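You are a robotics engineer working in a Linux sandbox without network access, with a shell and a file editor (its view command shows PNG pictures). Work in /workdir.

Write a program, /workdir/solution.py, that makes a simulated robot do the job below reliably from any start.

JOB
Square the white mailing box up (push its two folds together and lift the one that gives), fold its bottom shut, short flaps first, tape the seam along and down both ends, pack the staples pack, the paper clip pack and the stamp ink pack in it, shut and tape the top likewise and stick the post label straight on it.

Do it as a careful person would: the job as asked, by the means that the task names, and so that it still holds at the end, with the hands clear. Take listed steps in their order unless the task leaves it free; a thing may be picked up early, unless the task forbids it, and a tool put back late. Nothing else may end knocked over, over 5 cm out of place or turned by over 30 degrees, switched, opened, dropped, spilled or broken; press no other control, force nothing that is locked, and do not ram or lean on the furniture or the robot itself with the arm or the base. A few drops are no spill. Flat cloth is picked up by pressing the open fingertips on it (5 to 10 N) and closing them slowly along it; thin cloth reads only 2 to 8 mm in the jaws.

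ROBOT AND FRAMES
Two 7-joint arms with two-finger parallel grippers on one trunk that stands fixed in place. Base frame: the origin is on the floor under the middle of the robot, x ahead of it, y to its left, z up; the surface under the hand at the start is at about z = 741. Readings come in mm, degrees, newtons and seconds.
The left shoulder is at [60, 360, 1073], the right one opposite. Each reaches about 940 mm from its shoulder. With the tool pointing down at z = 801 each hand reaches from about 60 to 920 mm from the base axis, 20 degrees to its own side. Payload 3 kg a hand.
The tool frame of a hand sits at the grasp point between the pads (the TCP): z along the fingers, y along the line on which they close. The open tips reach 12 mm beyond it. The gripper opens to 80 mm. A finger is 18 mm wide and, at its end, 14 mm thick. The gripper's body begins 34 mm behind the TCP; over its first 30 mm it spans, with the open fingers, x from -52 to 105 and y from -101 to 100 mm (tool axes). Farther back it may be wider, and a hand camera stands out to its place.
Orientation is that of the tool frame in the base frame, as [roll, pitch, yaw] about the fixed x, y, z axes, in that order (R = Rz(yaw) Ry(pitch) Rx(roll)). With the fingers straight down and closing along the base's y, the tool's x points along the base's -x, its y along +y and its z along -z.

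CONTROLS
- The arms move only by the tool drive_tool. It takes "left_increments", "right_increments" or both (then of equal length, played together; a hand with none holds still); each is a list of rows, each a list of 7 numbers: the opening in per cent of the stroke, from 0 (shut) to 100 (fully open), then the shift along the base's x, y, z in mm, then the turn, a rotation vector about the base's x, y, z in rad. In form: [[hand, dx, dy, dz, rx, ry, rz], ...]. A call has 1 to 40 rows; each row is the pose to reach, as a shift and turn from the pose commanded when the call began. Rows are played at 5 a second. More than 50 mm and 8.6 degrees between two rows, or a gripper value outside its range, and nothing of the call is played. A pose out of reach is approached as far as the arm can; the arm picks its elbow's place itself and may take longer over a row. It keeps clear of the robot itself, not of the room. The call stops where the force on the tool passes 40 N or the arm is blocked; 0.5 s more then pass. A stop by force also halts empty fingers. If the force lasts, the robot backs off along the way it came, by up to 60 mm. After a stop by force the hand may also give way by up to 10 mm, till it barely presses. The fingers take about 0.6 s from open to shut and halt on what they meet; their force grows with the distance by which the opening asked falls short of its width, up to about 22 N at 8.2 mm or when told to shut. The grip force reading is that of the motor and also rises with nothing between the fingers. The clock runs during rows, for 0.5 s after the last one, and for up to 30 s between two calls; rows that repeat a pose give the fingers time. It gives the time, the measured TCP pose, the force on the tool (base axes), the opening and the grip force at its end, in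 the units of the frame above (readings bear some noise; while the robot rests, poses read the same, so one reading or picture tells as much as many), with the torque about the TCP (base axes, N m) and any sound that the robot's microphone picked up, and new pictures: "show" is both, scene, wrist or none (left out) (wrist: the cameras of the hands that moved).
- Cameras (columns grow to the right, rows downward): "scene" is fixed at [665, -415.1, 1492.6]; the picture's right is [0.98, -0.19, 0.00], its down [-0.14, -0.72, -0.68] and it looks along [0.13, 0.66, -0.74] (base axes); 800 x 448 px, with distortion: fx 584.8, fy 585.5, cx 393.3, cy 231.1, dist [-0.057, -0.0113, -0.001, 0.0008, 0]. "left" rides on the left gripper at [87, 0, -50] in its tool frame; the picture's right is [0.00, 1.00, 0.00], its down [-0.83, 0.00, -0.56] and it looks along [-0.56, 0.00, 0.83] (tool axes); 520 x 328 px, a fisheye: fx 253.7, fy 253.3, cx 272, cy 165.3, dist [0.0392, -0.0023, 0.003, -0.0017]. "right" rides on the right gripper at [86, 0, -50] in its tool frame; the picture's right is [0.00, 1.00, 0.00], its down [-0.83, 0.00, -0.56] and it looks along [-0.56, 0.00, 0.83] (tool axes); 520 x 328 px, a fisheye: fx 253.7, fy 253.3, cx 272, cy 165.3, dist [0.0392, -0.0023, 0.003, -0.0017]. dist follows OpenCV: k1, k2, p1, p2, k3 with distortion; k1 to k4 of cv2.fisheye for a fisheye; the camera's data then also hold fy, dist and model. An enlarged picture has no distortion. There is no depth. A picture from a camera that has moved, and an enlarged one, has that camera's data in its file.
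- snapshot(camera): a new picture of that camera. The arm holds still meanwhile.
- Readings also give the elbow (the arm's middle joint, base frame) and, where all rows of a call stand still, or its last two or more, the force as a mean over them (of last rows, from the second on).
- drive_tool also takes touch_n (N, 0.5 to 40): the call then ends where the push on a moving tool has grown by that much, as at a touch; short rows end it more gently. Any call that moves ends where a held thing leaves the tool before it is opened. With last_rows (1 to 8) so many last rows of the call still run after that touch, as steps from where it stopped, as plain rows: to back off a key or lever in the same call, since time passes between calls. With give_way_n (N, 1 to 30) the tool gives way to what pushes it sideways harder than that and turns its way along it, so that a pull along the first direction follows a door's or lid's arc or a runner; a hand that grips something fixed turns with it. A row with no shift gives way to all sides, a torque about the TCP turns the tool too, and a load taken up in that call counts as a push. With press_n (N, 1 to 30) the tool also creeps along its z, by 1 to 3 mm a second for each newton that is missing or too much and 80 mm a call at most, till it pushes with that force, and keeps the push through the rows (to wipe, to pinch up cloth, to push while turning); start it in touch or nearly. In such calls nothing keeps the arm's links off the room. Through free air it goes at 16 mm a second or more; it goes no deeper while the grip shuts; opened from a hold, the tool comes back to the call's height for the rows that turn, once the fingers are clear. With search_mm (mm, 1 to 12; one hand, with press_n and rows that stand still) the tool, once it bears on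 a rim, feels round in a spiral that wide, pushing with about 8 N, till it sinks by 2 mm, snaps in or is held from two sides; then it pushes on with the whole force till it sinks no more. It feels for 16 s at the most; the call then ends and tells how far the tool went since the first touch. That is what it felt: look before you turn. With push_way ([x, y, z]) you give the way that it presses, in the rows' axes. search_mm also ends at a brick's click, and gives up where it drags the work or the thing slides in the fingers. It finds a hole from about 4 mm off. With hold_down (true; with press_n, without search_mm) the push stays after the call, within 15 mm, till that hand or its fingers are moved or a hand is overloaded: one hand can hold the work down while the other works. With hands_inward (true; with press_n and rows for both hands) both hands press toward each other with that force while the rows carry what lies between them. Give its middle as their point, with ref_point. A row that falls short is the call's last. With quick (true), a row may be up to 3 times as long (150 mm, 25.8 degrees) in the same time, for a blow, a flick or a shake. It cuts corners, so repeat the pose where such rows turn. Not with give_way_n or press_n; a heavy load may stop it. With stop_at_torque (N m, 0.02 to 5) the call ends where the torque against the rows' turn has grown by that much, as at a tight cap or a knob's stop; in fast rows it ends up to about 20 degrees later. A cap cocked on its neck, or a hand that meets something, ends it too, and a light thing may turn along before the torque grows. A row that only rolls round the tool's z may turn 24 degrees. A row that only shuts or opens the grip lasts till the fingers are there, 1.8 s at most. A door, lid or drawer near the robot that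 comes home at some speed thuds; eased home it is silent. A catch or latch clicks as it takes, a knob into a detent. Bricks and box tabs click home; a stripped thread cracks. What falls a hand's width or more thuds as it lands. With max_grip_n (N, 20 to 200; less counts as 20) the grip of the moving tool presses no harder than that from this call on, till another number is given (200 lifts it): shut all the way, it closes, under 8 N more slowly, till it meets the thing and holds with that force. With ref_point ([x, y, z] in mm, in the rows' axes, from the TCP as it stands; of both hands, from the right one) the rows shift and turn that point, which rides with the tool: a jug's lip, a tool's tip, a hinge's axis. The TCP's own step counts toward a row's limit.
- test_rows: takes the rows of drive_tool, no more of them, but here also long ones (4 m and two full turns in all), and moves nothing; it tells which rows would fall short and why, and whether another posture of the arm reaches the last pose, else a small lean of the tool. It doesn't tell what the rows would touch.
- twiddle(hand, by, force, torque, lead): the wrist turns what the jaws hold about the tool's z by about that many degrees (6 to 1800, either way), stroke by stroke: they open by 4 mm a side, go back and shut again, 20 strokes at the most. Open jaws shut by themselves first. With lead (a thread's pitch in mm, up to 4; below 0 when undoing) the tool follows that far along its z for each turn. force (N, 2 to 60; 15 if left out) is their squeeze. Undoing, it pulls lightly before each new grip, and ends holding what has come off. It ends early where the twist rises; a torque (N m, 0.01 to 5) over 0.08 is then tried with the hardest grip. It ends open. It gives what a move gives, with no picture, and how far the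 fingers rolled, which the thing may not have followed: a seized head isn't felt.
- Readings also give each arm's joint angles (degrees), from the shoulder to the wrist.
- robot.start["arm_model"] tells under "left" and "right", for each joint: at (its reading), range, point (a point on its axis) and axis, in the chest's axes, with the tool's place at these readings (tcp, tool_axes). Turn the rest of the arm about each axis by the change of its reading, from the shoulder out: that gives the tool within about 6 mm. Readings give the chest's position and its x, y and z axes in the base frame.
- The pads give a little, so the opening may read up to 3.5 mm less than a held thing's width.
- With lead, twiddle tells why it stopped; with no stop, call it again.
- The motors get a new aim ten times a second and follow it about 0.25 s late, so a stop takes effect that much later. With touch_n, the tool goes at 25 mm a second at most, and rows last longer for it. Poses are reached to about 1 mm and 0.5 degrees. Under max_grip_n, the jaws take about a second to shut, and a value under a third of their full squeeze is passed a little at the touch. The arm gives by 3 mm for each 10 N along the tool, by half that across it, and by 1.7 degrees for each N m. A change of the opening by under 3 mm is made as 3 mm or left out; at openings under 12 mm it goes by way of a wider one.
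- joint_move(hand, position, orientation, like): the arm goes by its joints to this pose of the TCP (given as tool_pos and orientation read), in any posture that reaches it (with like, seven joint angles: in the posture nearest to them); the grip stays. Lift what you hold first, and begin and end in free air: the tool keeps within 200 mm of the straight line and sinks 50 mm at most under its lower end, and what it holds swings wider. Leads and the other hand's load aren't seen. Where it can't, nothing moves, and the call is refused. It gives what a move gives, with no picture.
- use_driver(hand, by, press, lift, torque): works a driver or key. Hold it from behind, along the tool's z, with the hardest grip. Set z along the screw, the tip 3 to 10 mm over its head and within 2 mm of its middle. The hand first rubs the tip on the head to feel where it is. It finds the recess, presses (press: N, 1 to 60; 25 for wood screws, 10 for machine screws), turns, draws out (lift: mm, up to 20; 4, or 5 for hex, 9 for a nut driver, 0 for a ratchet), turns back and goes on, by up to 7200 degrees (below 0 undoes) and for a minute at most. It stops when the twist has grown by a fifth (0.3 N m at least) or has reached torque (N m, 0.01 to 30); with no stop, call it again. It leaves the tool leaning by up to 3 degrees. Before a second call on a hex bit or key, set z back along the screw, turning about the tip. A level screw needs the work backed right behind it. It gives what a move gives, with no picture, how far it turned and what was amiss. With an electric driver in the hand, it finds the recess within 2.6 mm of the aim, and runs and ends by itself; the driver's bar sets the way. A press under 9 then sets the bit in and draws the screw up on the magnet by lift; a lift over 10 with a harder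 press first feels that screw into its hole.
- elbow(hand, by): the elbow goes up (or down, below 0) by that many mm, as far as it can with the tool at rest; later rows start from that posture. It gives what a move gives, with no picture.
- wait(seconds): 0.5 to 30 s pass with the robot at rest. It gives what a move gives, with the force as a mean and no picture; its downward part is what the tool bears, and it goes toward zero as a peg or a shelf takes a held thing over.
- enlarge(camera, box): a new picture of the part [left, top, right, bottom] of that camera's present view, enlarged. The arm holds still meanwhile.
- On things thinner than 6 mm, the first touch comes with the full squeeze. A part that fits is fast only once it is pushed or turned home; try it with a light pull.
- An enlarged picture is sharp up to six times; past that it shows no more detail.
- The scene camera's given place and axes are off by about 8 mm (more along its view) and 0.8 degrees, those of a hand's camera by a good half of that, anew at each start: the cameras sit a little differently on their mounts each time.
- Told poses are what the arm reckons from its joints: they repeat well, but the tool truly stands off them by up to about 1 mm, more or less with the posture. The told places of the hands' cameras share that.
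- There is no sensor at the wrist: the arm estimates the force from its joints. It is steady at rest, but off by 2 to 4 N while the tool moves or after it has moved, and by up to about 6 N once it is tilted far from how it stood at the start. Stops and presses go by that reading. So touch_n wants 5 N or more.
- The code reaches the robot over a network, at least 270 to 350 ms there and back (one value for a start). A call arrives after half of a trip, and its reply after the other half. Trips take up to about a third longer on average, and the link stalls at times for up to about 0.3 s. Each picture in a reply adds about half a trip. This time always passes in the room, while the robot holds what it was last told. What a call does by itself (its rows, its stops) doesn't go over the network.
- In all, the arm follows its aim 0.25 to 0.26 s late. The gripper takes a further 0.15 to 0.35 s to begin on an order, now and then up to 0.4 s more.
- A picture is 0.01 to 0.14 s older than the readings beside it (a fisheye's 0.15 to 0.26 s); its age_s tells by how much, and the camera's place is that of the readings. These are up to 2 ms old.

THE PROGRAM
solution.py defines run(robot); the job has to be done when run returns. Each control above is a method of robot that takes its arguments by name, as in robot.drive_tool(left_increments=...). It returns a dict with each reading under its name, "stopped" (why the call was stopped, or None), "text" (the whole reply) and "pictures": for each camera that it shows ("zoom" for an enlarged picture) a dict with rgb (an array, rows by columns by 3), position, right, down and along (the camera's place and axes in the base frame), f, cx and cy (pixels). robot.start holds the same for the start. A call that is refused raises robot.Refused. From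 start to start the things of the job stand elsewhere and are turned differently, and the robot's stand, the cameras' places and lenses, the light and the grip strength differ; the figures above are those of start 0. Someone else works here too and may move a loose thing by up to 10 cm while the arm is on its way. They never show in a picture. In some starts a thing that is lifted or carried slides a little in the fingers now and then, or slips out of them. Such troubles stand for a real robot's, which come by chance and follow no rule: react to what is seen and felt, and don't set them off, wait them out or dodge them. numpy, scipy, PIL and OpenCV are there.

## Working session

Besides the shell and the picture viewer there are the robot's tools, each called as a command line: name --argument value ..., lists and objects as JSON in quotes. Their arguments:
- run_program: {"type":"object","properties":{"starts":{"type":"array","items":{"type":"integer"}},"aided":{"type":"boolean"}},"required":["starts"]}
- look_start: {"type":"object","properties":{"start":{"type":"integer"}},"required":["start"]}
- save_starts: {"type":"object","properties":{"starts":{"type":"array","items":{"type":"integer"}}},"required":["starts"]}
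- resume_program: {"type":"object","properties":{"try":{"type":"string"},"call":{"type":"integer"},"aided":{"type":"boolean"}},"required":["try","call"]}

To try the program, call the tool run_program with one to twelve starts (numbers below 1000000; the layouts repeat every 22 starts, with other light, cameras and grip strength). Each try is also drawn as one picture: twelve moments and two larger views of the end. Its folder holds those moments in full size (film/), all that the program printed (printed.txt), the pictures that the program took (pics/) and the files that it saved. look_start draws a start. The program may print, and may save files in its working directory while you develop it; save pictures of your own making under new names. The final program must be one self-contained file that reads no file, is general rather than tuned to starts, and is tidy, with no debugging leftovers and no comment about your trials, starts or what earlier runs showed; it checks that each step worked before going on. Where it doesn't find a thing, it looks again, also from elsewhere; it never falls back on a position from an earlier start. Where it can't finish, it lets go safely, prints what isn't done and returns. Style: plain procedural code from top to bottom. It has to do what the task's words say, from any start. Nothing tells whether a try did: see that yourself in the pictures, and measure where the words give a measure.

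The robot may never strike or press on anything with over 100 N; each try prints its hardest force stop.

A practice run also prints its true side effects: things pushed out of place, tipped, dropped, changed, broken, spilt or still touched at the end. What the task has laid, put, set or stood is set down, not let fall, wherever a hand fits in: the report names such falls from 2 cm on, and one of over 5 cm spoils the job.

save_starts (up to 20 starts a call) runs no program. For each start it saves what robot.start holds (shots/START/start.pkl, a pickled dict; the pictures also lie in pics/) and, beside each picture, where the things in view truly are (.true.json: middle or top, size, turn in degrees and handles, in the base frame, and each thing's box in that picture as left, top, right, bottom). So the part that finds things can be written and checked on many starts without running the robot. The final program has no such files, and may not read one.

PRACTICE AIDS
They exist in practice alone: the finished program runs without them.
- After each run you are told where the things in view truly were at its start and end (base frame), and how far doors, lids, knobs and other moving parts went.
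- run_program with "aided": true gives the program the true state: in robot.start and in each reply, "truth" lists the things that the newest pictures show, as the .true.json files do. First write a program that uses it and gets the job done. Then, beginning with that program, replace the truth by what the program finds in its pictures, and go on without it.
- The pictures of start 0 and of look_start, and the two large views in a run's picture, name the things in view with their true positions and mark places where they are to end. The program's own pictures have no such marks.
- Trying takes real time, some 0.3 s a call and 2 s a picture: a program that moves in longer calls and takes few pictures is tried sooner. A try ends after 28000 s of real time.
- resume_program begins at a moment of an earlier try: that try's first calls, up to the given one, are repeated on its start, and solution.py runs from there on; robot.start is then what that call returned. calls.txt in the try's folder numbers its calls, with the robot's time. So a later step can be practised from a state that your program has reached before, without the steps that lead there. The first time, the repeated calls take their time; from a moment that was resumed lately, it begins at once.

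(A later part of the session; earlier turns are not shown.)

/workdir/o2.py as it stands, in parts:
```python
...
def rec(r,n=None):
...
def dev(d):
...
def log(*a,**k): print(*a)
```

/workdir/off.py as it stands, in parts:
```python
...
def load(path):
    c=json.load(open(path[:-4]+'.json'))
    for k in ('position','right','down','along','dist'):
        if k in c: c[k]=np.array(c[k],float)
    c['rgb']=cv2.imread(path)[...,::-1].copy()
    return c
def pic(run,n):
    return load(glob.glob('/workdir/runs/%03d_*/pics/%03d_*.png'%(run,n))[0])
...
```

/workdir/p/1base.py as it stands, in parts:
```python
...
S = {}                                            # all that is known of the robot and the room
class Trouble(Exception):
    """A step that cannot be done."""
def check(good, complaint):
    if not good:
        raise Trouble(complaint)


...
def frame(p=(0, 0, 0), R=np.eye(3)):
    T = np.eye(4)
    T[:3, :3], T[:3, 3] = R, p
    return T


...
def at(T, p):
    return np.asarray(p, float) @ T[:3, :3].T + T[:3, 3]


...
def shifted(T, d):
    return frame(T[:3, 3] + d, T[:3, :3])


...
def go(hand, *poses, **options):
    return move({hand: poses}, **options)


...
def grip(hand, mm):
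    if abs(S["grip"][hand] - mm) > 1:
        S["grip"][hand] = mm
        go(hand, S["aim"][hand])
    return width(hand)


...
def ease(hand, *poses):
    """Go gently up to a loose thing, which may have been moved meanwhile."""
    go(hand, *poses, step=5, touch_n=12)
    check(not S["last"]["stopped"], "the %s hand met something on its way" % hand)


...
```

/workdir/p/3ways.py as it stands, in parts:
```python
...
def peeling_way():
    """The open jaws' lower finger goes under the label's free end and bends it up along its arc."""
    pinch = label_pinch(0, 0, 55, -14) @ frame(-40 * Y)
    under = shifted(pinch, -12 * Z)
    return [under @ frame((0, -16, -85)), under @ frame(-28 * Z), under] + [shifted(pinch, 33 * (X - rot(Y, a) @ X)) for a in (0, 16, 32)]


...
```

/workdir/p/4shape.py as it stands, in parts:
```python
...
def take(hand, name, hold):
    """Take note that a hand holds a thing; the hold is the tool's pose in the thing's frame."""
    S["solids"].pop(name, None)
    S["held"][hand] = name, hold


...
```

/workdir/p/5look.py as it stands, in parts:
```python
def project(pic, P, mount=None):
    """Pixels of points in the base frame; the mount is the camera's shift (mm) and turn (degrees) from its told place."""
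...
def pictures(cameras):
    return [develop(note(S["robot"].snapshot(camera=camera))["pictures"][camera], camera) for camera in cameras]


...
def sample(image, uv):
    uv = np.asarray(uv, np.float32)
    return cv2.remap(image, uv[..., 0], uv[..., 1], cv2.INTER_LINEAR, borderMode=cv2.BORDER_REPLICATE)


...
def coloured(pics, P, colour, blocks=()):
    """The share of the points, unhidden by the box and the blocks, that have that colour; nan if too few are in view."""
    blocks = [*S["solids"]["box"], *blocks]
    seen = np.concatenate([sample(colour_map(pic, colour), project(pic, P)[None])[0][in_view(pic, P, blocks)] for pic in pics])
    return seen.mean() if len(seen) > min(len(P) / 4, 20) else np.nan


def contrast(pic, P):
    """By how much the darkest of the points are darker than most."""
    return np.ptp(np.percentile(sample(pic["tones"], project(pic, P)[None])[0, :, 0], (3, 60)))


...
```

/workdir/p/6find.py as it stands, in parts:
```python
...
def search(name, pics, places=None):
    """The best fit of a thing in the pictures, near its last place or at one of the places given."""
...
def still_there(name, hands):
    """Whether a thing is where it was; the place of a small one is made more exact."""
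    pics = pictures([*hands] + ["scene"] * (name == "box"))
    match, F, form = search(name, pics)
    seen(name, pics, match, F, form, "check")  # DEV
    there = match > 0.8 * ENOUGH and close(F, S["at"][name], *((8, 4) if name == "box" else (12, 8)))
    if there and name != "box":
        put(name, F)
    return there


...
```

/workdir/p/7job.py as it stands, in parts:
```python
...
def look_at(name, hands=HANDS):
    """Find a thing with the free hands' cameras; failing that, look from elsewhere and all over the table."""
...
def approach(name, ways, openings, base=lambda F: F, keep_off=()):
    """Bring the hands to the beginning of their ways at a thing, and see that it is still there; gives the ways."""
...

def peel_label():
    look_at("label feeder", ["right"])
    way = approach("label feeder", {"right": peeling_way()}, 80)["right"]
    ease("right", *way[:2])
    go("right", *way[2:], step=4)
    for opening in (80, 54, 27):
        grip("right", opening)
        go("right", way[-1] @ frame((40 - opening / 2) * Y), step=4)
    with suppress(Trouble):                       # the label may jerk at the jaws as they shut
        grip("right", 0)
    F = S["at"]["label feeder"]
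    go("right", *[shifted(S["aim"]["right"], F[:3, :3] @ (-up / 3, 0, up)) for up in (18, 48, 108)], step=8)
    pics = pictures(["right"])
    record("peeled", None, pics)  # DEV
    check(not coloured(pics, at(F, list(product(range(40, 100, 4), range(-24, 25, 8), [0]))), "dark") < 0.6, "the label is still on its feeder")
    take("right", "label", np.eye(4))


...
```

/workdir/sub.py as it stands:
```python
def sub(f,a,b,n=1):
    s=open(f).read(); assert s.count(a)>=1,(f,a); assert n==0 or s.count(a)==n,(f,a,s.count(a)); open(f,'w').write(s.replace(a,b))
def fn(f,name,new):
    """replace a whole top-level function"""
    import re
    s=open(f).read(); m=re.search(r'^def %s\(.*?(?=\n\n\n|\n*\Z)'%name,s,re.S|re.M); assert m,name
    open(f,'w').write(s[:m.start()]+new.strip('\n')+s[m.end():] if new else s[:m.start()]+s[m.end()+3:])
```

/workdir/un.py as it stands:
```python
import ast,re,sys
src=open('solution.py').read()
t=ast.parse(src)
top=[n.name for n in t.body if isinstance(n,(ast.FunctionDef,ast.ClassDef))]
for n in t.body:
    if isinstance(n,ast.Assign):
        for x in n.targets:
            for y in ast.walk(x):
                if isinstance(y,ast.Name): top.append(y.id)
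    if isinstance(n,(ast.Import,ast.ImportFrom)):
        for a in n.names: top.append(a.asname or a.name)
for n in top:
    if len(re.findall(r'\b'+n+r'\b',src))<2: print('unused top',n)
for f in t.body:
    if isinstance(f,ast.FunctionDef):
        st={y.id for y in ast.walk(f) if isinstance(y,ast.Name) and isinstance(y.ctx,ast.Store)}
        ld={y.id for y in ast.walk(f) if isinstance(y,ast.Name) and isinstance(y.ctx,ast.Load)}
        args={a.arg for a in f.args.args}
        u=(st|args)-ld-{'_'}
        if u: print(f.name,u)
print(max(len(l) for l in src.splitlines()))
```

View /workdir/v/a.png

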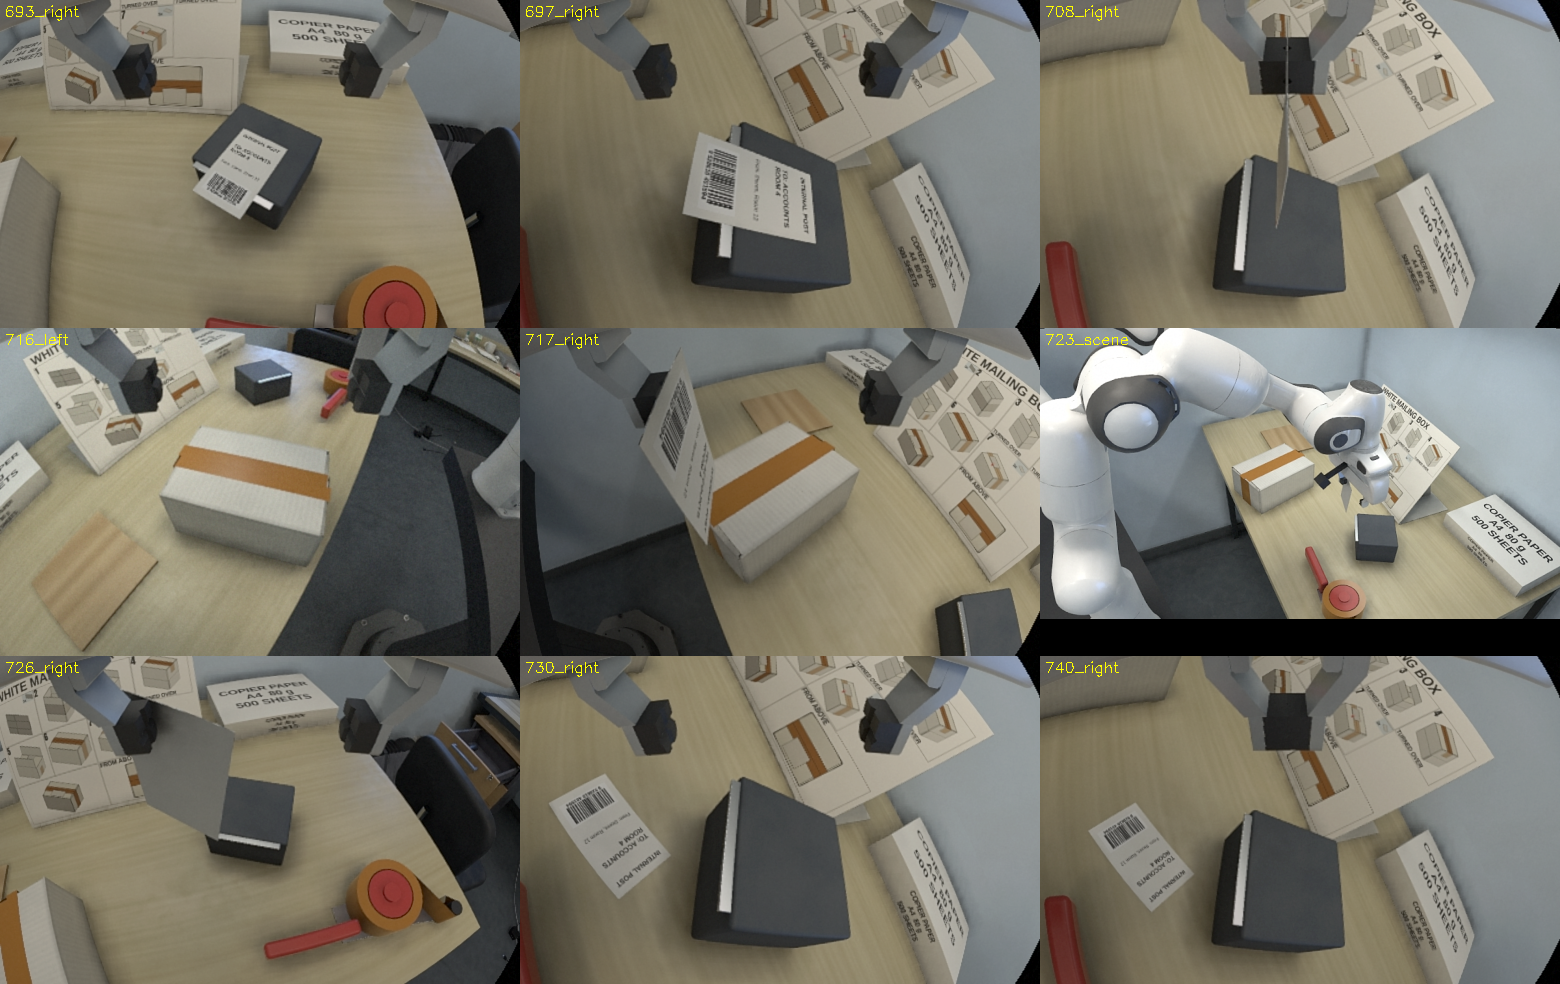

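```bash
cd /workdir; sed -n 1,100p p/5look.py; cat o2.py
```

```text
def project(pic, P, mount=None):
    """Pixels of points in the base frame; the mount is the camera's shift (mm) and turn (degrees) from its told place."""
    mount = S["mount"][pic["name"]] if mount is None else mount
    q = at(inv(pic["told"] @ frame(mount[:3], Rotation.from_rotvec(mount[3:], degrees=True).as_matrix())), P)
    k = pic["dist"]
    if pic["model"] == "fisheye":
        r = np.sqrt(q[..., 0]**2 + q[..., 1]**2) + 1e-9
        t = np.arctan2(r, q[..., 2])
        s = np.where(t < 1.4, t * np.polyval([*k[::-1], 1], t * t), 9) / r
        u, v = q[..., 0] * s, q[..., 1] * s
    else:
        u, v = (q[..., i] / np.maximum(q[..., 2], 1) for i in (0, 1))
        r2 = np.minimum(u * u + v * v, 1.5)
        s = np.polyval([k[4], k[1], k[0], 1], r2)
        u, v = u * s + 2 * k[2] * u * v + k[3] * (r2 + 2 * u * u), v * s + k[2] * (r2 + 2 * v * v) + 2 * k[3] * u * v
    return np.stack([pic["cx"] + pic["f"] * u, pic["cy"] + pic["fy"] * v], -1)


def develop(pic, camera):
    """Add to a picture what the search in it needs: its tones (brightness and two hues) and the arms that hide things."""
    r, g, b = cv2.split(np.log(cv2.GaussianBlur(np.asarray(pic["rgb"], np.float32), (0, 0), 0.7) + 12))
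    tones = cv2.merge([(r + g + b) / 3, r - g, g - b])
    told = frame(pic["position"], np.column_stack([pic["right"], pic["down"], pic["along"]]))
    arms = np.vstack([np.c_[middles[0], radii + 3][:30] for middles, radii in (balls(hand, joints(hand)) for hand in HANDS)])
    arms = arms[np.linalg.norm(arms[:, :3] - told[:3, 3], axis=1) > arms[:, 3] + 35]
    return dict(pic, name=camera, told=told, tones=tones, arms=arms, maps={})


def pictures(cameras):
    return [develop(note(S["robot"].snapshot(camera=camera))["pictures"][camera], camera) for camera in cameras]


def in_view(pic, P, blocks):
    """Which points the picture shows, unhidden by the blocks and the arms."""
    eye = pic["told"][:3, 3]
    uv, far = project(pic, P), np.linalg.norm(P - eye, axis=1)
    rays = (P - eye) / far[:, None]
    shown = np.all((uv > 4) & (uv < np.array(pic["tones"].shape[1::-1]) - 5), 1) & (rays @ pic["told"][:3, 2] > cos(58))
    middles, radii = pic["arms"][:, :3] - eye, pic["arms"][:, 3]
    along = np.clip(rays @ middles.T, 0, far[:, None])
    shown &= np.all(np.sum(middles**2, 1) - 2 * along * (rays @ middles.T) + along**2 > radii**2, 1)
    for T, half in blocks:
        start, way = at(inv(T), eye), rays @ T[:3, :3] + 1e-12
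        middle, reach = -start / way, np.abs(np.maximum(half - 0.15, 0) / way)
        shown &= (middle - reach).max(1).clip(0) > np.minimum((middle + reach).min(1), far)
    return shown


def sample(image, uv):
    uv = np.asarray(uv, np.float32)
    return cv2.remap(image, uv[..., 0], uv[..., 1], cv2.INTER_LINEAR, borderMode=cv2.BORDER_REPLICATE)


def outline(blocks, spacing):
    """Marks along the blocks' free edges: the block's number, then the point and the edge's direction in its frame."""
    marks = []
    for i, (_, half) in enumerate(blocks):
        for axis, count in enumerate((2 * half / spacing).astype(int)):
            marks += [(i, *np.roll(((2 * k + 1) / count - 1, a, b), axis) * half, *np.eye(3)[axis])
                      for a in (-1, 1) for b in (-1, 1) for k in range(count)]
    marks = np.array(marks)
    P = marked(marks, blocks)[0]
    return marks[np.sum([distance(P, [b]) < 0.6 for b in blocks], 0) == 1]


def marked(marks, blocks):
    T = np.array([T for T, _ in blocks])[marks[:, 0].astype(int)]
    return T[:, :3, 3] + np.einsum("nij,nj->ni", T[:, :3, :3], marks[:, 1:4]), np.einsum("nij,nj->ni", T[:, :3, :3], marks[:, 4:])


def edge_profiles(pic, P, directions, reach):
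    """For points on edges: their pixels, the way across, and how sharply the picture changes at each half pixel that way."""
    uv = project(pic, P)
    along = project(pic, P + directions) - uv
    along /= np.linalg.norm(along, axis=1, keepdims=True) + 1e-9
    across, steps = along[:, ::-1] * (-1, 1), np.arange(-reach - 1.5, reach + 1.6, 0.5)
    strip = sum(sample(pic["tones"], (uv + k * along)[:, None] + steps[:, None] * across[:, None]) for k in (-1.5, 0, 1.5)) / 3
    return uv, across, np.linalg.norm(strip[:, 4:] - strip[:, :-4], axis=2)


def peaks(change):
    """The offsets of the edges in profiles, and how clear they are (0 to 1)."""
    before, peak, after = change[:, :-2], change[:, 1:-1], change[:, 2:]
    steps = np.arange(peak.shape[1]) - peak.shape[1] // 2
    offsets = steps / 2 + np.clip((after - before) / (2 * peak - before - after + 1e-9), -1, 1) / 4
    return offsets, (peak >= before) * (peak >= after) * peak**2 / (peak**2 + 0.08**2)


def matches(marks, blocks, pics, others, slack=1.5):
    """For each mark in view, how well it lies on an edge."""
    P, directions = marked(marks, blocks)
    found = [[]]
    for pic in pics:
        shown = in_view(pic, P, blocks + others)
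        if shown.any():
            offsets, clear = peaks(edge_profiles(pic, P[shown], directions[shown], 2 * slack)[2])
            found.append(np.max(clear * np.exp(-(offsets / slack)**2), 1))
    return np.concatenate(found)
import os; os.environ['OMP_NUM_THREADS']='1'; os.environ['OPENBLAS_NUM_THREADS']='1'
import json,glob,pickle,sys,time
for f in sorted(glob.glob("/workdir/p/[0-9]*.py")): exec(compile(open(f).read().split("STEPS = [")[0],f,"exec"))
np.set_printoptions(precision=1, suppress=True, linewidth=200)
_o=open('/workdir/off.py').read(); exec(_o[_o.index('def load'):_o.index("exec(open('/workdir/src/kin")])
_dv=open('/workdir/src/dev.py').read(); exec(_dv[_dv.index('ROOMS='):_dv.index('def solid')])
_d=start(9); S.update(model=_d['arm_model'],chest=_d['chest position'],solids={},held={},grip={'left':60,'right':60},last=dict(_d))
def devroom(i):
    Rm=S["room"]=np.array(ROOMS[i])
    S["solids"]={"table":[block(Rm,[530,-640,-40],[1300,555,0])],"wall":[block(Rm,[-900,540,-800],[1500,900,1500])]}
    return Rm
def rec(r,n=None):
    f=r if n is None else sorted(glob.glob('/workdir/runs/%03d_start%s/rec*.pkl'%tuple(map(int,r.split('_')))))[n-1 if n>0 else n]
    d=pickle.load(open(f,'rb')); S.update(d['S']); S['last']=d['last']
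    if 'held' not in d['S']:
        S['held']={}
        if 'form' in S: S['form']['taped']=S['form']['upper'][0]>85
        for k in ('at','solids'):
            if 'label' in S[k]: S[k]['label feeder']=S[k].pop('label')
        if d['name']=='label': d['name']='label feeder'
    for p in d['pics']: p['rgb']=cv2.imdecode(p['rgb'],1)
    return d
def sheet(ims,cols=3,W=520,H=328,name='a'):
    o=[]
    for m in ims:
        if m.ndim==2: m=np.dstack([m]*3)
        s=min(W/m.shape[1],H/m.shape[0]); m=cv2.resize(m.astype(np.uint8),None,fx=s,fy=s,interpolation=cv2.INTER_AREA if s<1 else cv2.INTER_CUBIC); c=np.zeros((H,W,3),np.uint8); c[:m.shape[0],:m.shape[1]]=m[:H,:W]; o.append(c)
    while len(o)%cols: o.append(o[0]*0)
    show(np.vstack([np.hstack(o[i:i+cols]) for i in range(0,len(o),cols)]),name)
def upr(p,m=None):
    m=p['rgb'] if m is None else m
    return m[::-1,::-1] if p['down'][2]>0.1 else m
def dev(d):
    S.setdefault('mount',{c:np.zeros(6) for c in ('left','right','scene')}); out=[]
    for p in d['pics']:
        for k in ('position','right','down','along'): p[k]=np.array(p[k],float)
        p.setdefault('model','plain'); q=develop(p,p['name'])
        if d['kind']=='calib' and p['name']!='scene' and 'arms' not in p:
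            M=inv(frame((87,0,-50),np.column_stack([Y,(-.83,0,-.56),(-.56,0,.83)]))); b=hand_balls(80)[-4:]; q['arms']=np.c_[at(q['told']@M,b[:,:3]),b[:,3]+3]
        if 'arms' in p: q['arms']=p['arms']
        out.append(q)
    return out
def overlay(p,blocks,others=[],s=2,sp=4,crop=True,hidden=False):
    m=cv2.resize(p['rgb'],None,fx=s,fy=s,interpolation=cv2.INTER_CUBIC); P,Dn=marked(outline(blocks,sp),blocks); v=in_view(p,P,blocks+others)
    if v.any():
        uv,ac,ch=edge_profiles(p,P[v],Dn[v],3); off,cl=peaks(ch); g=(cl*np.exp(-(off/1.5)**2)).max(1); uv=((uv+.5)*s-.5).round().astype(int)
        for (x,y),k in zip(uv,g): m[y:y+1+(s>1),x:x+1+(s>1)]=(0,255,0) if k>.4 else (255,0,255)
        if crop: lo=np.maximum(uv.min(0)-25,0); hi=uv.max(0)+25; m=m[lo[1]:hi[1],lo[0]:hi[0]]
    return upr(p,m).copy()
_dv=open('/workdir/p/dev.py').read(); exec(_dv[_dv.index('def true_pose'):_dv.index('def record')]); D={}
def fresh(): return D['T']
def tp(d,name=None):
    D.update(T=d.get('all') or d['T'],zt=d['zt']); return true_pose(name or d['name'])
def recs(runs,sel=lambda d:True):
    M=pickle.load(open('/workdir/mounts.pkl','rb'))
    for r in runs:
        for f in sorted(glob.glob('/workdir/runs/%03d_start%s/rec*.pkl'%(int(r.split('_')[0]),(r.split('_')+['*'])[1]))):
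            d=pickle.load(open(f,'rb'))
            if not sel(d): continue
            d=rec(f); k=f.split('start')[1].split('/')[0]; d['id']="%d_%s %s"%(int(f.split('/')[-2][:3]),k,int(f[-7:-4]))
            if 'mount' not in d['S']: S['mount'],S['white']=M[k]
            yield d,dev(d)

def seen(*a,**k): pass
def held(*a,**k): D['held']=a
def log(*a,**k): print(*a)
```

```bash
cd /workdir && grep -n -A14 "^def coloured\|^def contrast\|^def true_colours" p/5look.py p/6find.py | cut -d- -f3- | cut -c1-170; grep -n '"white"' p/[0-9]*.py
```

```text
p/5look.py:159:def coloured(pics, P, colour, blocks=()):
    """The share of the points, unhidden by the box and the blocks, that have that colour; nan if too few are in view."""
    blocks = [*S["solids"]["box"], *blocks]
    seen = np.concatenate([sample(colour_map(pic, colour), project(pic, P)[None])[0][in_view(pic, P, blocks)] for pic in pics])
    return seen.mean() if len(seen) > min(len(P) / 4, 20) else np.nan


p/5look.py:166:def contrast(pic, P):
    """By how much the darkest of the points are darker than most."""
    return np.ptp(np.percentile(sample(pic["tones"], project(pic, P)[None])[0, :, 0], (3, 60)))


p/5look.py:171:def true_colours(parts, F, pics):
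    """The share of the faces of a thing's parts that the pictures show in their own colours at that place."""
    parts = [((F @ T, half), colour) for (T, half), colour in parts]
    faces = [p for p in product((-1, -.6, 0, .6, 1), repeat=3) if np.sum(np.abs(p) == 1) == 1]
    shares = [coloured(pics, np.vstack([at(T, faces * half) for (T, half), c in parts if c == colour]), colour, [b for b, c in parts])
              for colour in {colour for b, colour in parts if colour}]
    return np.nan_to_num(shares).mean()


def open_view(pic):
    """The pixels that are not taken up by the arms."""
    if "open" not in pic["maps"]:
        mask, eye = np.ones(pic["tones"].shape[:2], np.float32), pic["told"][:3, 3]
        for *middle, radius in pic["arms"]:
            if unit(middle - eye) @ pic["told"][:3, 2] > 0.5:
p/5look.py:154:        tones = pic["tones"] - np.float32(S["white"][pic["name"]])
p/6find.py:249:            S["white"][camera] = np.median(tones, 0)
p/7job.py:128:        S["white"] = {pic["name"]: guess_white(pic) for pic in first}
```

```bash
cd /workdir && cat > lf.py <<'E'
exec(open('/workdir/o2.py').read())
def tone(pic,P): return np.median(sample(pic["tones"], project(pic, P)[None])[0],0)
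def rel(pic,F):
    a=tone(pic,at(F, list(product(range(40, 100, 4), range(-24, 25, 8), [0]))))
    b=tone(pic,at(F, list(product(range(48, 130, 4), (-48,-40,40,48), [-2]))))
    return (a-b)[0],a-S['white']['right']
A=[];B=[];C=[]
for r in sorted(glob.glob('runs/0[789]?_*')+glob.glob('runs/106_*')):
    fs=sorted(glob.glob(r+'/rec*.pkl'))
    for i in range(max(2,len(fs)-9),len(fs)):
        if pickle.load(open(fs[i],'rb'))['kind']!='peeled': continue
        d=rec(fs[i]); p=dev(d); F=S['at']['label feeder']; x,t=rel(p[0],F)
        A.append((x,coloured(p, at(F, list(product(range(40, 100, 4), range(-24, 25, 8), [0]))), "dark"),*t))
        for j,L in ((1,B),(2,C)):
            d=rec(fs[i-j]); 
            if d['name']=='label feeder': L.append(rel(dev(d)[0],F)[0])
A=np.array(A); np.set_printoptions(precision=2)
print(len(A),'peeled: rel, dark share, tone vs white\n',np.percentile(A,(0,3,10,50,90,97,100),axis=0))
print('label on (approach pic)',len(B),np.percentile(B,(0,3,50,100))); print('label on (look pic)',len(C),np.percentile(C,(0,3,50,100)))
m=cv2.imread('runs/107_start183/pics/708_right.png')[::-1,::-1,::-1].astype(np.float32); l=np.log(m+12)
f=lambda q:(lambda v:np.array([v.mean(),v[0]-v[1],v[1]-v[2]]))(np.median(q.reshape(-1,3),0))
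print('183 patch',f(l[205:250,218:232]),f(l[230:250,225:255]),'margin',f(l[262:280,225:290]),'white strip',f(l[200:260,199:202]))
m=cv2.imread('runs/107_start183/pics/717_right.png')[::-1,::-1,::-1].astype(np.float32); l=np.log(m+12); print('183 box top',f(l[170:185,250:270]))
E
python3 lf.py; grep -n "" p/4shape.py | sed -n '60,90p'
```

```text
69 peeled: rel, dark share, tone vs white
 [[-0.04  0.7  -1.   -0.06 -0.1 ]
 [-0.04  0.82 -0.92 -0.06 -0.1 ]
 [-0.03  0.88 -0.91 -0.06 -0.09]
 [-0.01  0.95 -0.83 -0.05 -0.09]
 [ 0.    0.96 -0.76 -0.05 -0.08]
 [ 0.01  0.97 -0.73 -0.05 -0.08]
 [ 0.02  0.97 -0.7  -0.05 -0.08]]
label on (approach pic) 69 [0.92 0.95 0.99 1.05]
label on (look pic) 69 [0.92 0.95 1.   1.03]
183 patch [ 4.21 -0.03 -0.01] [ 4.25 -0.03  0.  ] margin [ 4.23 -0.03 -0.03] white strip [5.33 0.01 0.03]
183 box top [4.97 0.02 0.08]
60:    S["size"][name] = np.abs(F[:3, :3].T @ R).round() @ size
61:    put(name, F @ frame(-size[up] / 2 * Z))
62:
63:
64:def reform(F=None, short=None, long=None, **form):
65:    """Take note of what has been done to the box."""
66:    S["form"].update(form)
67:    S["form"]["upper"] = [old if new is None else new for old, new in zip(S["form"]["upper"], (long, short) * 2)]
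68:    put("box", S["at"]["box"] if F is None else F)
69:
70:
71:def take(hand, name, hold):
72:    """Take note that a hand holds a thing; the hold is the tool's pose in the thing's frame."""
73:    S["solids"].pop(name, None)
74:    S["held"][hand] = name, hold
75:
76:
77:def leave(hand):
78:    """Take note that a hand's load is on the table under it."""
79:    name, hold = S["held"].pop(hand)
80:    T = measured(hand) @ inv(hold)
81:    put(name, frame((*T[:2, 3], S["at"][name][2, 3]), rot(Z, heading(T[:3, 1]) - 90)))
82:
83:
84:def release(hand, opening):
85:    leave(hand)
86:    grip(hand, opening)
87:
88:
89:def carried():
90:    return [(measured(hand) @ inv(hold) @ T, half) for hand, (name, hold) in S["held"].items() if name != "label" for T, half in shape(name)]
```

```bash
cd /workdir && python3 - <<'E'
import glob,re,numpy as np
T=[];P={}
for r in sorted(glob.glob('runs/0[89]?_*')+glob.glob('runs/075_*')+glob.glob('runs/106_*')):
    try: s=open(r+'/log.txt').read()
    except: continue
    for m in re.finditer(r' tape \[(.*?)\]',s): T.append([float(x) for x in m[1].split()])
    for m in re.finditer(r'(\w+) pack share (\S+)',s): P.setdefault(m[1],[]).append(float(m[2]))
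np.set_printoptions(precision=3,suppress=True)
T=np.array(T); print(len(T),'tape lowest',np.sort(T,0)[:5].T,'nan',np.isnan(T).sum(0))
for k,v in P.items(): print(k,len(v),np.sort(v)[:6],np.median(v))
E
```

```text
107 tape lowest [[1. 1. 1. 1. 1.]
 [1. 1. 1. 1. 1.]
 [1. 1. 1. 1. 1.]] nan [0 0 0]
staples 53 [0.078 0.086 0.087 0.087 0.087 0.088] 0.095
clip 54 [0.    0.035 0.057 0.057 0.057 0.058] 0.061
ink 57 [0.    0.    0.    0.    0.084 0.087] 0.093
```

```bash
cd /workdir && python3 - <<'E'
from sub import *
fn('p/7job.py','peel_label','''
def label_on_feeder(pic):
    """Whether the label's place on its feeder is brighter than the feeder's top beside it."""
    patches = [at(S["at"]["label feeder"], list(product(range(44, 100, 4), ys, [-1]))) for ys in (range(-24, 25, 8), (-48, -40, 40, 48))]
    middle, beside = [np.percentile(sample(pic["tones"], project(pic, P)[None])[0, :, 0], 40) for P in patches]
    return middle > beside + 0.45


def peel_label():
    check(label_on_feeder(look_at("label feeder", ["right"])[0]), "there is no label on the feeder")
    way = approach("label feeder", {"right": peeling_way()}, 80)["right"]
    ease("right", *way[:2])
    go("right", *way[2:], step=4)
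    for opening in (80, 54, 27):
        grip("right", opening)
        go("right", way[-1] @ frame((40 - opening / 2) * Y), step=4)
    with suppress(Trouble):                       # the label may jerk at the jaws as they shut
        grip("right", 0)
    take("right", "label", np.eye(4))
    F = S["at"]["label feeder"]
    go("right", *[shifted(S["aim"]["right"], F[:3, :3] @ (-up / 3, 0, up)) for up in (18, 48, 108)], step=8)
    if label_on_feeder(pictures(["right"])[0]):
        del S["held"]["right"]
        raise Trouble("the label is still on its feeder")
''')
E
cat > lf.py <<'E'
exec(open('/workdir/o2.py').read())
src=open('p/7job.py').read(); exec(src[src.index('def label_on_feeder'):src.index('def peel_label')].replace('middle > beside + 0.45','middle - beside'))
A=[[],[],[]]
for r in sorted(glob.glob('runs/0[6789]?_*')+glob.glob('runs/106_*')):
    fs=sorted(glob.glob(r+'/rec*.pkl'))
    for i in range(max(2,len(fs)-9),len(fs)):
        if pickle.load(open(fs[i],'rb'))['kind']!='peeled': continue
        for j in range(3):
            d=rec(fs[i-j])
            if not j or d['name']=='label feeder': A[j].append((round(float(label_on_feeder(dev(d)[0])),2),r[5:]))
for a,t in zip(A,('peeled','approach','look')): print(t,len(a),sorted(a)[:2],sorted(a)[-2:])
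E
python3 lf.py; grep -n '"held"' p/2kin.py p/4shape.py p/6find.py | cut -c1-160
```

```text
peeled 77 [(-0.03, '080_start106'), (-0.03, '082_start112')] [(0.05, '075_start27'), (1.02, '065_start15')]
approach 77 [(0.94, '083_start133'), (0.95, '075_start61')] [(1.04, '083_start135'), (1.04, '106_start173')]
look 77 [(0.94, '075_start57'), (0.94, '075_start61')] [(1.05, '083_start126'), (1.05, '106_start170')]
p/2kin.py:49:    name, hold = S["held"].get(hand, (None, None))
p/2kin.py:188:                far = np.max(np.abs(stop - here) / ([50] * 6 + [75 if hand in S["held"] else 150]))
p/4shape.py:74:    S["held"][hand] = name, hold
p/4shape.py:79:    name, hold = S["held"].pop(hand)
p/4shape.py:90:    return [(measured(hand) @ inv(hold) @ T, half) for hand, (name, hold) in S["held"].items() if name != "label" for T, half in shape(name)]
p/6find.py:172:    name, hold = S["held"][hand]
```

```bash
cd /workdir; grep -v "travel\|route\| gun cmd" runs/106_start174/log.txt | sed -n '18,24p;$p' | cut -c1-170; cat > mg.py <<'E'
exec(open('/workdir/o2.py').read())
import re
np.set_printoptions(precision=2)
M={};Fm={};C=[]
R=[r for r in sorted(glob.glob('runs/08[023]_*')+glob.glob('runs/075_*')+glob.glob('runs/106_*')) if os.path.exists(r+'/log.txt')]
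for r in R:
    step=0
    for l in open(r+'/log.txt'):
        m=re.search(r'== (\d+)',l)
        if m: step=int(m[1])
        m=re.search(r'   (\w+) ([a-z ]+) rec \d+ (\d\.\d+) moved',l)
        if m and step:
            M.setdefault((step,m[2]),[]).append((float(m[3]),r[5:8]+r[14:]))
            if m[2]=='box' and m[1]!='check':
                Fm.setdefault(step,{})[r]=[float(x) for x in re.findall(r'\[([^\]]*)\]',l)[-2].split()]
    fs=sorted(glob.glob(r+'/rec*.pkl')); d=rec(fs[-1])
    if d['name']=='label':
        face=at(d['fit'][1], list(product(range(-44, 45, 2), range(-10, 23, 2), [0]))); C.append(np.mean([contrast(p,face) for p in dev(d)]))
for k,v in sorted(M.items()):
    v=sorted(v)
    if v[0][0]<.5: print(k,len(v),[a for a,b in v[:5]],'med',v[len(v)//2][0])
for s,f in ((2,lambda a:a[:,0]),(3,lambda a:a[:,0]),(5,lambda a:a[:,2::2].min(1)),(15,lambda a:a[:,2::2].min(1)),(7,lambda a:a[:,1::2].min(1)),(17,lambda a:a[:,1::2].min(1)),(10,lambda a:-a[:,1::2].max(1))):
    a=np.sort(f(np.array(list(Fm[s].values())))); print('step',s,a[:4],np.median(a),a[-1])
print('print contrast',len(C),np.sort(C)[:5],np.median(C))
E
python3 mg.py
```

```text
39  table [563.7 487.3 735.6] -5.300000000000001 84.41781002283096 [64, 140, 85]
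39  surveyed z err -0.39999999999997726
46    locate box rec 12 0.77 moved [-1.  -0.4  0. ] err [-1.9 -0.2 -0.4 -0.3] [ 2.  0. -0.  0.  0.] [-0.  0. -0. -0.  0.]
46  == 1 slide the flat box clear call 46 clock 91 real 171 cpu 27
46  place [ 105.  -508.1    0. ] -3.0 room 25 clear 6
46  aside [ 0. 15.] 0.0 [[-6, 9, 9, 9, 8, 8, 8, 9], [1, 2, 2, 3, 3, 3, 4, 4]]
55    check box rec 13 0.73 moved [0.3 1.1 0.2] err [-1.5  0.9 -0.4 -0.1] [ 2.  0. -0. -0.  0.] [ 0.  0. -0. -0. -0.]
687 !! label [ -2.3  42.1 105. ] 0.5195912231706764
(4, 'box') 110 [0.46, 0.51, 0.52, 0.53, 0.54] med 0.66
(6, 'box') 110 [0.45, 0.6, 0.6, 0.61, 0.62] med 0.69
(8, 'box') 120 [0.44, 0.44, 0.45, 0.49, 0.51] med 0.62
(8, 'tape gun') 124 [0.39, 0.42, 0.57, 0.63, 0.65] med 0.71
(9, 'box') 212 [0.36, 0.41, 0.45, 0.47, 0.47] med 0.63
(11, 'box') 106 [0.48, 0.53, 0.58, 0.61, 0.62] med 0.7
(12, 'staples pack') 106 [0.47, 0.5, 0.51, 0.52, 0.53] med 0.68
(14, 'stamp ink pack') 116 [0.41, 0.49, 0.5, 0.5, 0.52] med 0.68
(16, 'box') 110 [0.45, 0.46, 0.48, 0.49, 0.59] med 0.69
(17, 'box') 104 [0.45, 0.53, 0.55, 0.56, 0.57] med 0.65
(18, 'box') 108 [0.48, 0.48, 0.5, 0.52, 0.52] med 0.6
(19, 'box') 54 [0.37, 0.38, 0.45, 0.47, 0.49] med 0.58
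(20, 'box') 106 [0.31, 0.31, 0.42, 0.46, 0.49] med 0.57
(20, 'label') 52 [0.47, 0.48, 0.48, 0.49, 0.49] med 0.59
step 2 [23. 23. 24. 24.] 24.0 25.0
step 3 [89. 89. 89. 89.] 90.0 90.0
step 5 [92. 92. 92. 92.] 94.0 95.0
step 15 [92. 92. 93. 93.] 94.0 96.0
step 7 [51. 52. 52. 52.] 53.0 55.0
step 17 [40. 40. 41. 41.] 46.0 49.0
step 10 [62. 62. 62. 62.] 63.0 64.0
print contrast 52 [0.45 0.48 0.49 0.5  0.51] 0.5510583114624028
```

```bash
cd /workdir && python3 - <<'E'
from sub import *
sub('p/6find.py','''    match, F, form = search(name, pics)
    there''','''    match, F, form = search(name, pics)
    there''') if False else None
E
python3 b.py final && python3 un.py && cp solution.py final_108.py && cp -r p p_108 && md5sum solution.py
```

```text
unused top run
pieces {'row'}
still_there {'form'}
146
ce916637205e5ee4a8de59764799ad99  solution.py
```

run_program --starts '[183,196,197,198,199,200,201,202,203,204,205,206]'

```text
start 183: the program ran to its end; ended at 1530 s after 696 calls; force stops 0; side effects: none; picture: runs/108_start183/film.png
truly, at the start (base frame, mm): white mailing box middle [693.0, -157.0, 744.0], turned -110.0 degrees; staples pack middle [829.0, 139.0, 768.0], turned -101.0 degrees; white mailing box inside top [651.0, -142.0, 821.0], turned -110.0 degrees; paper clip pack middle [916.0, 116.0, 765.0], turned -111.0 degrees; stamp ink pack middle [849.0, 36.0, 768.0], turned -17.0 degrees; post label middle [707.0, -487.0, 817.0], turned -133.0 degrees; white mailing box back bottom flap middle [557.0, -267.0, 753.0], turned to 0.0 degrees (shut 90.0, open 0.0); white mailing box right bottom flap middle [549.0, -301.0, 747.0], turned to -0.0 degrees (shut 90.0, open 0.0); white mailing box back wall middle [641.0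, -298.0, 753.0], turned to 178.0 degrees (shut 90.0, open 0.0); white mailing box right wall middle [628.0, -331.0, 747.0], turned to 2.0 degrees (shut 90.0, open 0.0); order board middle [862.0, 89.0, 746.0], turned -105.0 degrees; white mailing box back top flap middle [724.0, -329.0, 753.0], turned to 0.0 degrees (shut 90.0, open 0.0); white mailing box right top flap middle [708.0, -360.0, 747.0], turned to -0.0 degrees (shut 90.0, open 0.0); white mailing box left bottom flap middle [626.0, -95.0, 751.0], turned to 0.0 degrees (shut 90.0, open 0.0); white mailing box front bottom flap middle [610.0, -126.0, 744.0], turned to 0.0 degrees (shut 90.0, open 0.0); white mailing box left wall middle [705.0, -124.0, 751.0], turned to 2.0 degrees (shut 90.0, open 0.0)
truly, at the end (base frame, mm): white mailing box middle [650.0, -201.0, 795.0], turned -180.0 degrees; post label middle [645.0, -81.0, 848.0], turned -90.0 degrees; red tape gun middle [520.0, -573.0, 771.0], turned -110.0 degrees; white mailing box back top flap middle [643.0, -85.0, 845.0], turned to 90.3 degrees (shut 90.0, open 0.0); white mailing box back wall middle [643.0, -47.0, 795.0], turned to 92.5 degrees (shut 90.0, open 0.0); white mailing box right top flap middle [572.0, -123.0, 840.0], turned to 93.0 degrees (shut 90.0, open 0.0); white mailing box front top flap middle [650.0, -163.0, 845.0], turned to 90.3 degrees (shut 90.0, open 0.0); white mailing box right wall middle [534.0, -124.0, 795.0], turned to 87.5 degrees (shut 90.0, open 0.0); label feeder middle [731.0, -510.0, 780.0], turned -133.0 degrees
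truly, parts that move: white mailing box back bottom flap turns from 90 (shut) to 0 (open) degrees: 0 at the start, 0 to 90.4 on the way, 90.1 at the end; white mailing box right bottom flap turns from 90 (shut) to 0 (open) degrees: -0 at the start, -0.1 to 154.5 on the way, 90.7 at the end; white mailing box back wall turns from 90 (shut) to 0 (open) degrees: 178 at the start, 45 to 178 on the way, 92.5 at the end; white mailing box right wall turns from 90 (shut) to 0 (open) degrees: 2 at the start, 2 to 135 on the way, 87.5 at the end; white mailing box back top flap turns from 90 (shut) to 0 (open) degrees: 0 at the start, -105.8 to 90.4 on the way, 90.3 at the end; white mailing box right top flap turns from 90 (shut) to 0 (open) degrees: -0 at the start, -0 to 153.4 on the way, 93 at the end; white mailing box left bottom flap turns from 90 (shut) to 0 (open) degrees: 0 at the start, 0 to 152.5 on the way, 89.7 at the end; white mailing box front bottom flap turns from 90 (shut) to 0 (open) degrees: 0 at the start, -0.1 to 90.4 on the way, 90 at the end

start 196: the program ran to its end; ended at 1475 s after 697 calls; force stops 0; side effects: none; picture: runs/108_start196/film.png
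truly, at the start (base frame, mm): staples pack middle [799.0, 211.0, 771.0], turned -95.0 degrees; white mailing box inside top [671.0, -47.0, 824.0], turned -95.0 degrees; paper clip pack middle [887.0, 197.0, 769.0], turned -105.0 degrees; stamp ink pack middle [828.0, 110.0, 772.0], turned -11.0 degrees; post label middle [767.0, -404.0, 821.0], turned -71.0 degrees; white mailing box back bottom flap middle [613.0, -192.0, 757.0], turned to 0.0 degrees (shut 90.0, open 0.0); white mailing box back wall middle [701.0, -200.0, 757.0], turned to 178.0 degrees (shut 90.0, open 0.0); white mailing box right bottom flap middle [613.0, -227.0, 750.0], turned to -0.0 degrees (shut 90.0, open 0.0); white mailing box right wall middle [698.0, -235.0, 750.0], turned to 2.0 degrees (shut 90.0, open 0.0); white mailing box back top flap middle [790.0, -208.0, 757.0], turned to 0.0 degrees (shut 90.0, open 0.0); white mailing box right top flap middle [782.0, -243.0, 750.0], turned to -0.0 degrees (shut 90.0, open 0.0); white mailing box front bottom flap middle [627.0, -43.0, 748.0], turned to 0.0 degrees (shut 90.0, open 0.0); label feeder middle [798.0, -394.0, 783.0], turned -71.0 degrees; white mailing box left bottom flap middle [634.0, -8.0, 754.0], turned to 0.0 degrees (shut 90.0, open 0.0); white mailing box left wall middle [718.0, -16.0, 754.0], turned to 2.0 degrees (shut 90.0, open 0.0); red tape gun middle [620.0, -454.0, 775.0], turned -95.0 degrees
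truly, at the end (base frame, mm): white mailing box middle [639.0, -138.0, 798.0], turned 166.0 degrees; post label middle [666.0, -23.0, 851.0], turned -104.0 degrees; red tape gun middle [617.0, -465.0, 775.0], turned -94.0 degrees; white mailing box right top flap middle [584.0, -43.0, 843.0], turned to 93.0 degrees (shut 90.0, open 0.0); white mailing box front top flap middle [648.0, -101.0, 849.0], turned to 90.3 degrees (shut 90.0, open 0.0); white mailing box back top flap middle [661.0, -24.0, 849.0], turned to 90.3 degrees (shut 90.0, open 0.0); white mailing box back wall middle [671.0, 13.0, 798.0], turned to 92.5 degrees (shut 90.0, open 0.0); white mailing box right wall middle [546.0, -35.0, 798.0], turned to 87.5 degrees (shut 90.0, open 0.0)
truly, parts that move: white mailing box back bottom flap turns from 90 (shut) to 0 (open) degrees: 0 at the start, 0 to 90.4 on the way, 90.1 at the end; white mailing box back wall turns from 90 (shut) to 0 (open) degrees: 178 at the start, 45 to 178 on the way, 92.5 at the end; white mailing box right bottom flap turns from 90 (shut) to 0 (open) degrees: -0 at the start, -0.1 to 152.8 on the way, 89.9 at the end; white mailing box right wall turns from 90 (shut) to 0 (open) degrees: 2 at the start, 2 to 135 on the way, 87.5 at the end; white mailing box back top flap turns from 90 (shut) to 0 (open) degrees: 0 at the start, -106 to 90.4 on the way, 90.3 at the end; white mailing box right top flap turns from 90 (shut) to 0 (open) degrees: -0 at the start, -0 to 153.4 on the way, 93 at the end; white mailing box front bottom flap turns from 90 (shut) to 0 (open) degrees: 0 at the start, 0 to 90.4 on the way, 90 at the end; white mailing box left bottom flap turns from 90 (shut) to 0 (open) degrees: 0 at the start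, 0 to 152.5 on the way, 89.7 at the end

start 197: the program ran to its end; ended at 1476 s after 720 calls; force stops 0; side effects: none; picture: runs/108_start197/film.png
truly, at the start (base frame, mm): white mailing box middle [702.0, -38.0, 735.0], turned -76.0 degrees; staples pack middle [785.0, 278.0, 758.0], turned -81.0 degrees; white mailing box inside top [659.0, -49.0, 811.0], turned -76.0 degrees; paper clip pack middle [875.0, 287.0, 755.0], turned -91.0 degrees; stamp ink pack middle [839.0, 188.0, 758.0], turned 3.0 degrees; post label middle [832.0, -365.0, 808.0], turned -70.0 degrees; white mailing box back bottom flap middle [651.0, -204.0, 743.0], turned to 0.2 degrees (shut 90.0, open 0.0); order board middle [834.0, 243.0, 736.0], turned -85.0 degrees; white mailing box front bottom flap middle [616.0, -59.0, 735.0], turned to 0.0 degrees (shut 90.0, open 0.0); white mailing box back wall middle [738.0, -183.0, 743.0], turned to 178.0 degrees (shut 90.0, open 0.0); white mailing box right wall middle [746.0, -218.0, 737.0], turned to 2.0 degrees (shut 90.0, open 0.0); white mailing box left bottom flap middle [612.0, -24.0, 741.0], turned to 0.0 degrees (shut 90.0, open 0.0); red tape gun middle [681.0, -433.0, 761.0], turned -87.0 degrees; white mailing box left wall middle [694.0, -4.0, 741.0], turned to 2.0 degrees (shut 90.0, open 0.0); white mailing box left top flap middle [777.0, 16.0, 741.0], turned to 0.0 degrees (shut 90.0, open 0.0); white mailing box front top flap middle [789.0, -17.0, 735.0], turned to 0.0 degrees (shut 90.0, open 0.0)
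truly, at the end (base frame, mm): white mailing box middle [682.0, 44.0, 785.0], turned -12.0 degrees; post label middle [675.0, 11.0, 837.0], turned -102.0 degrees; red tape gun middle [680.0, -430.0, 761.0], turned -87.0 degrees; white mailing box left top flap middle [595.0, -16.0, 829.0], turned to 93.8 degrees (shut 90.0, open 0.0); white mailing box back wall middle [653.0, -107.0, 785.0], turned to 91.1 degrees (shut 90.0, open 0.0); white mailing box back top flap middle [661.0, -70.0, 835.0], turned to 90.4 degrees (shut 90.0, open 0.0); white mailing box front top flap middle [674.0, 6.0, 835.0], turned to 90.5 degrees (shut 90.0, open 0.0); white mailing box left wall middle [558.0, -9.0, 785.0], turned to 88.9 degrees (shut 90.0, open 0.0)
truly, parts that move: white mailing box back bottom flap turns from 90 (shut) to 0 (open) degrees: 0.2 at the start, 0.2 to 90.5 on the way, 90 at the end; white mailing box front bottom flap turns from 90 (shut) to 0 (open) degrees: 0 at the start, 0 to 90.5 on the way, 90.1 at the end; white mailing box back wall turns from 90 (shut) to 0 (open) degrees: 178 at the start, 45 to 178 on the way, 91.1 at the end; white mailing box right wall turns from 90 (shut) to 0 (open) degrees: 2 at the start, 2 to 135 on the way, 88.9 at the end; white mailing box left bottom flap turns from 90 (shut) to 0 (open) degrees: 0 at the start, 0 to 153.6 on the way, 90.4 at the end; white mailing box left wall turns from 90 (shut) to 0 (open) degrees: 2 at the start, 2 to 135 on the way, 88.9 at the end; white mailing box left top flap turns from 90 (shut) to 0 (open) degrees: 0 at the start, 0 to 154.8 on the way, 93.8 at the end; white mailing box front top flap turns from 90 (shut) to 0 (open) degrees: 0 at the start, -107 to 90.5 on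 the way, 90.5 at the end
Could not pack the stamp ink pack: the left arm cannot reach its work.

start 198: the program ran to its end; ended at 1480 s after 679 calls; force stops 0; side effects: none; picture: runs/108_start198/film.png
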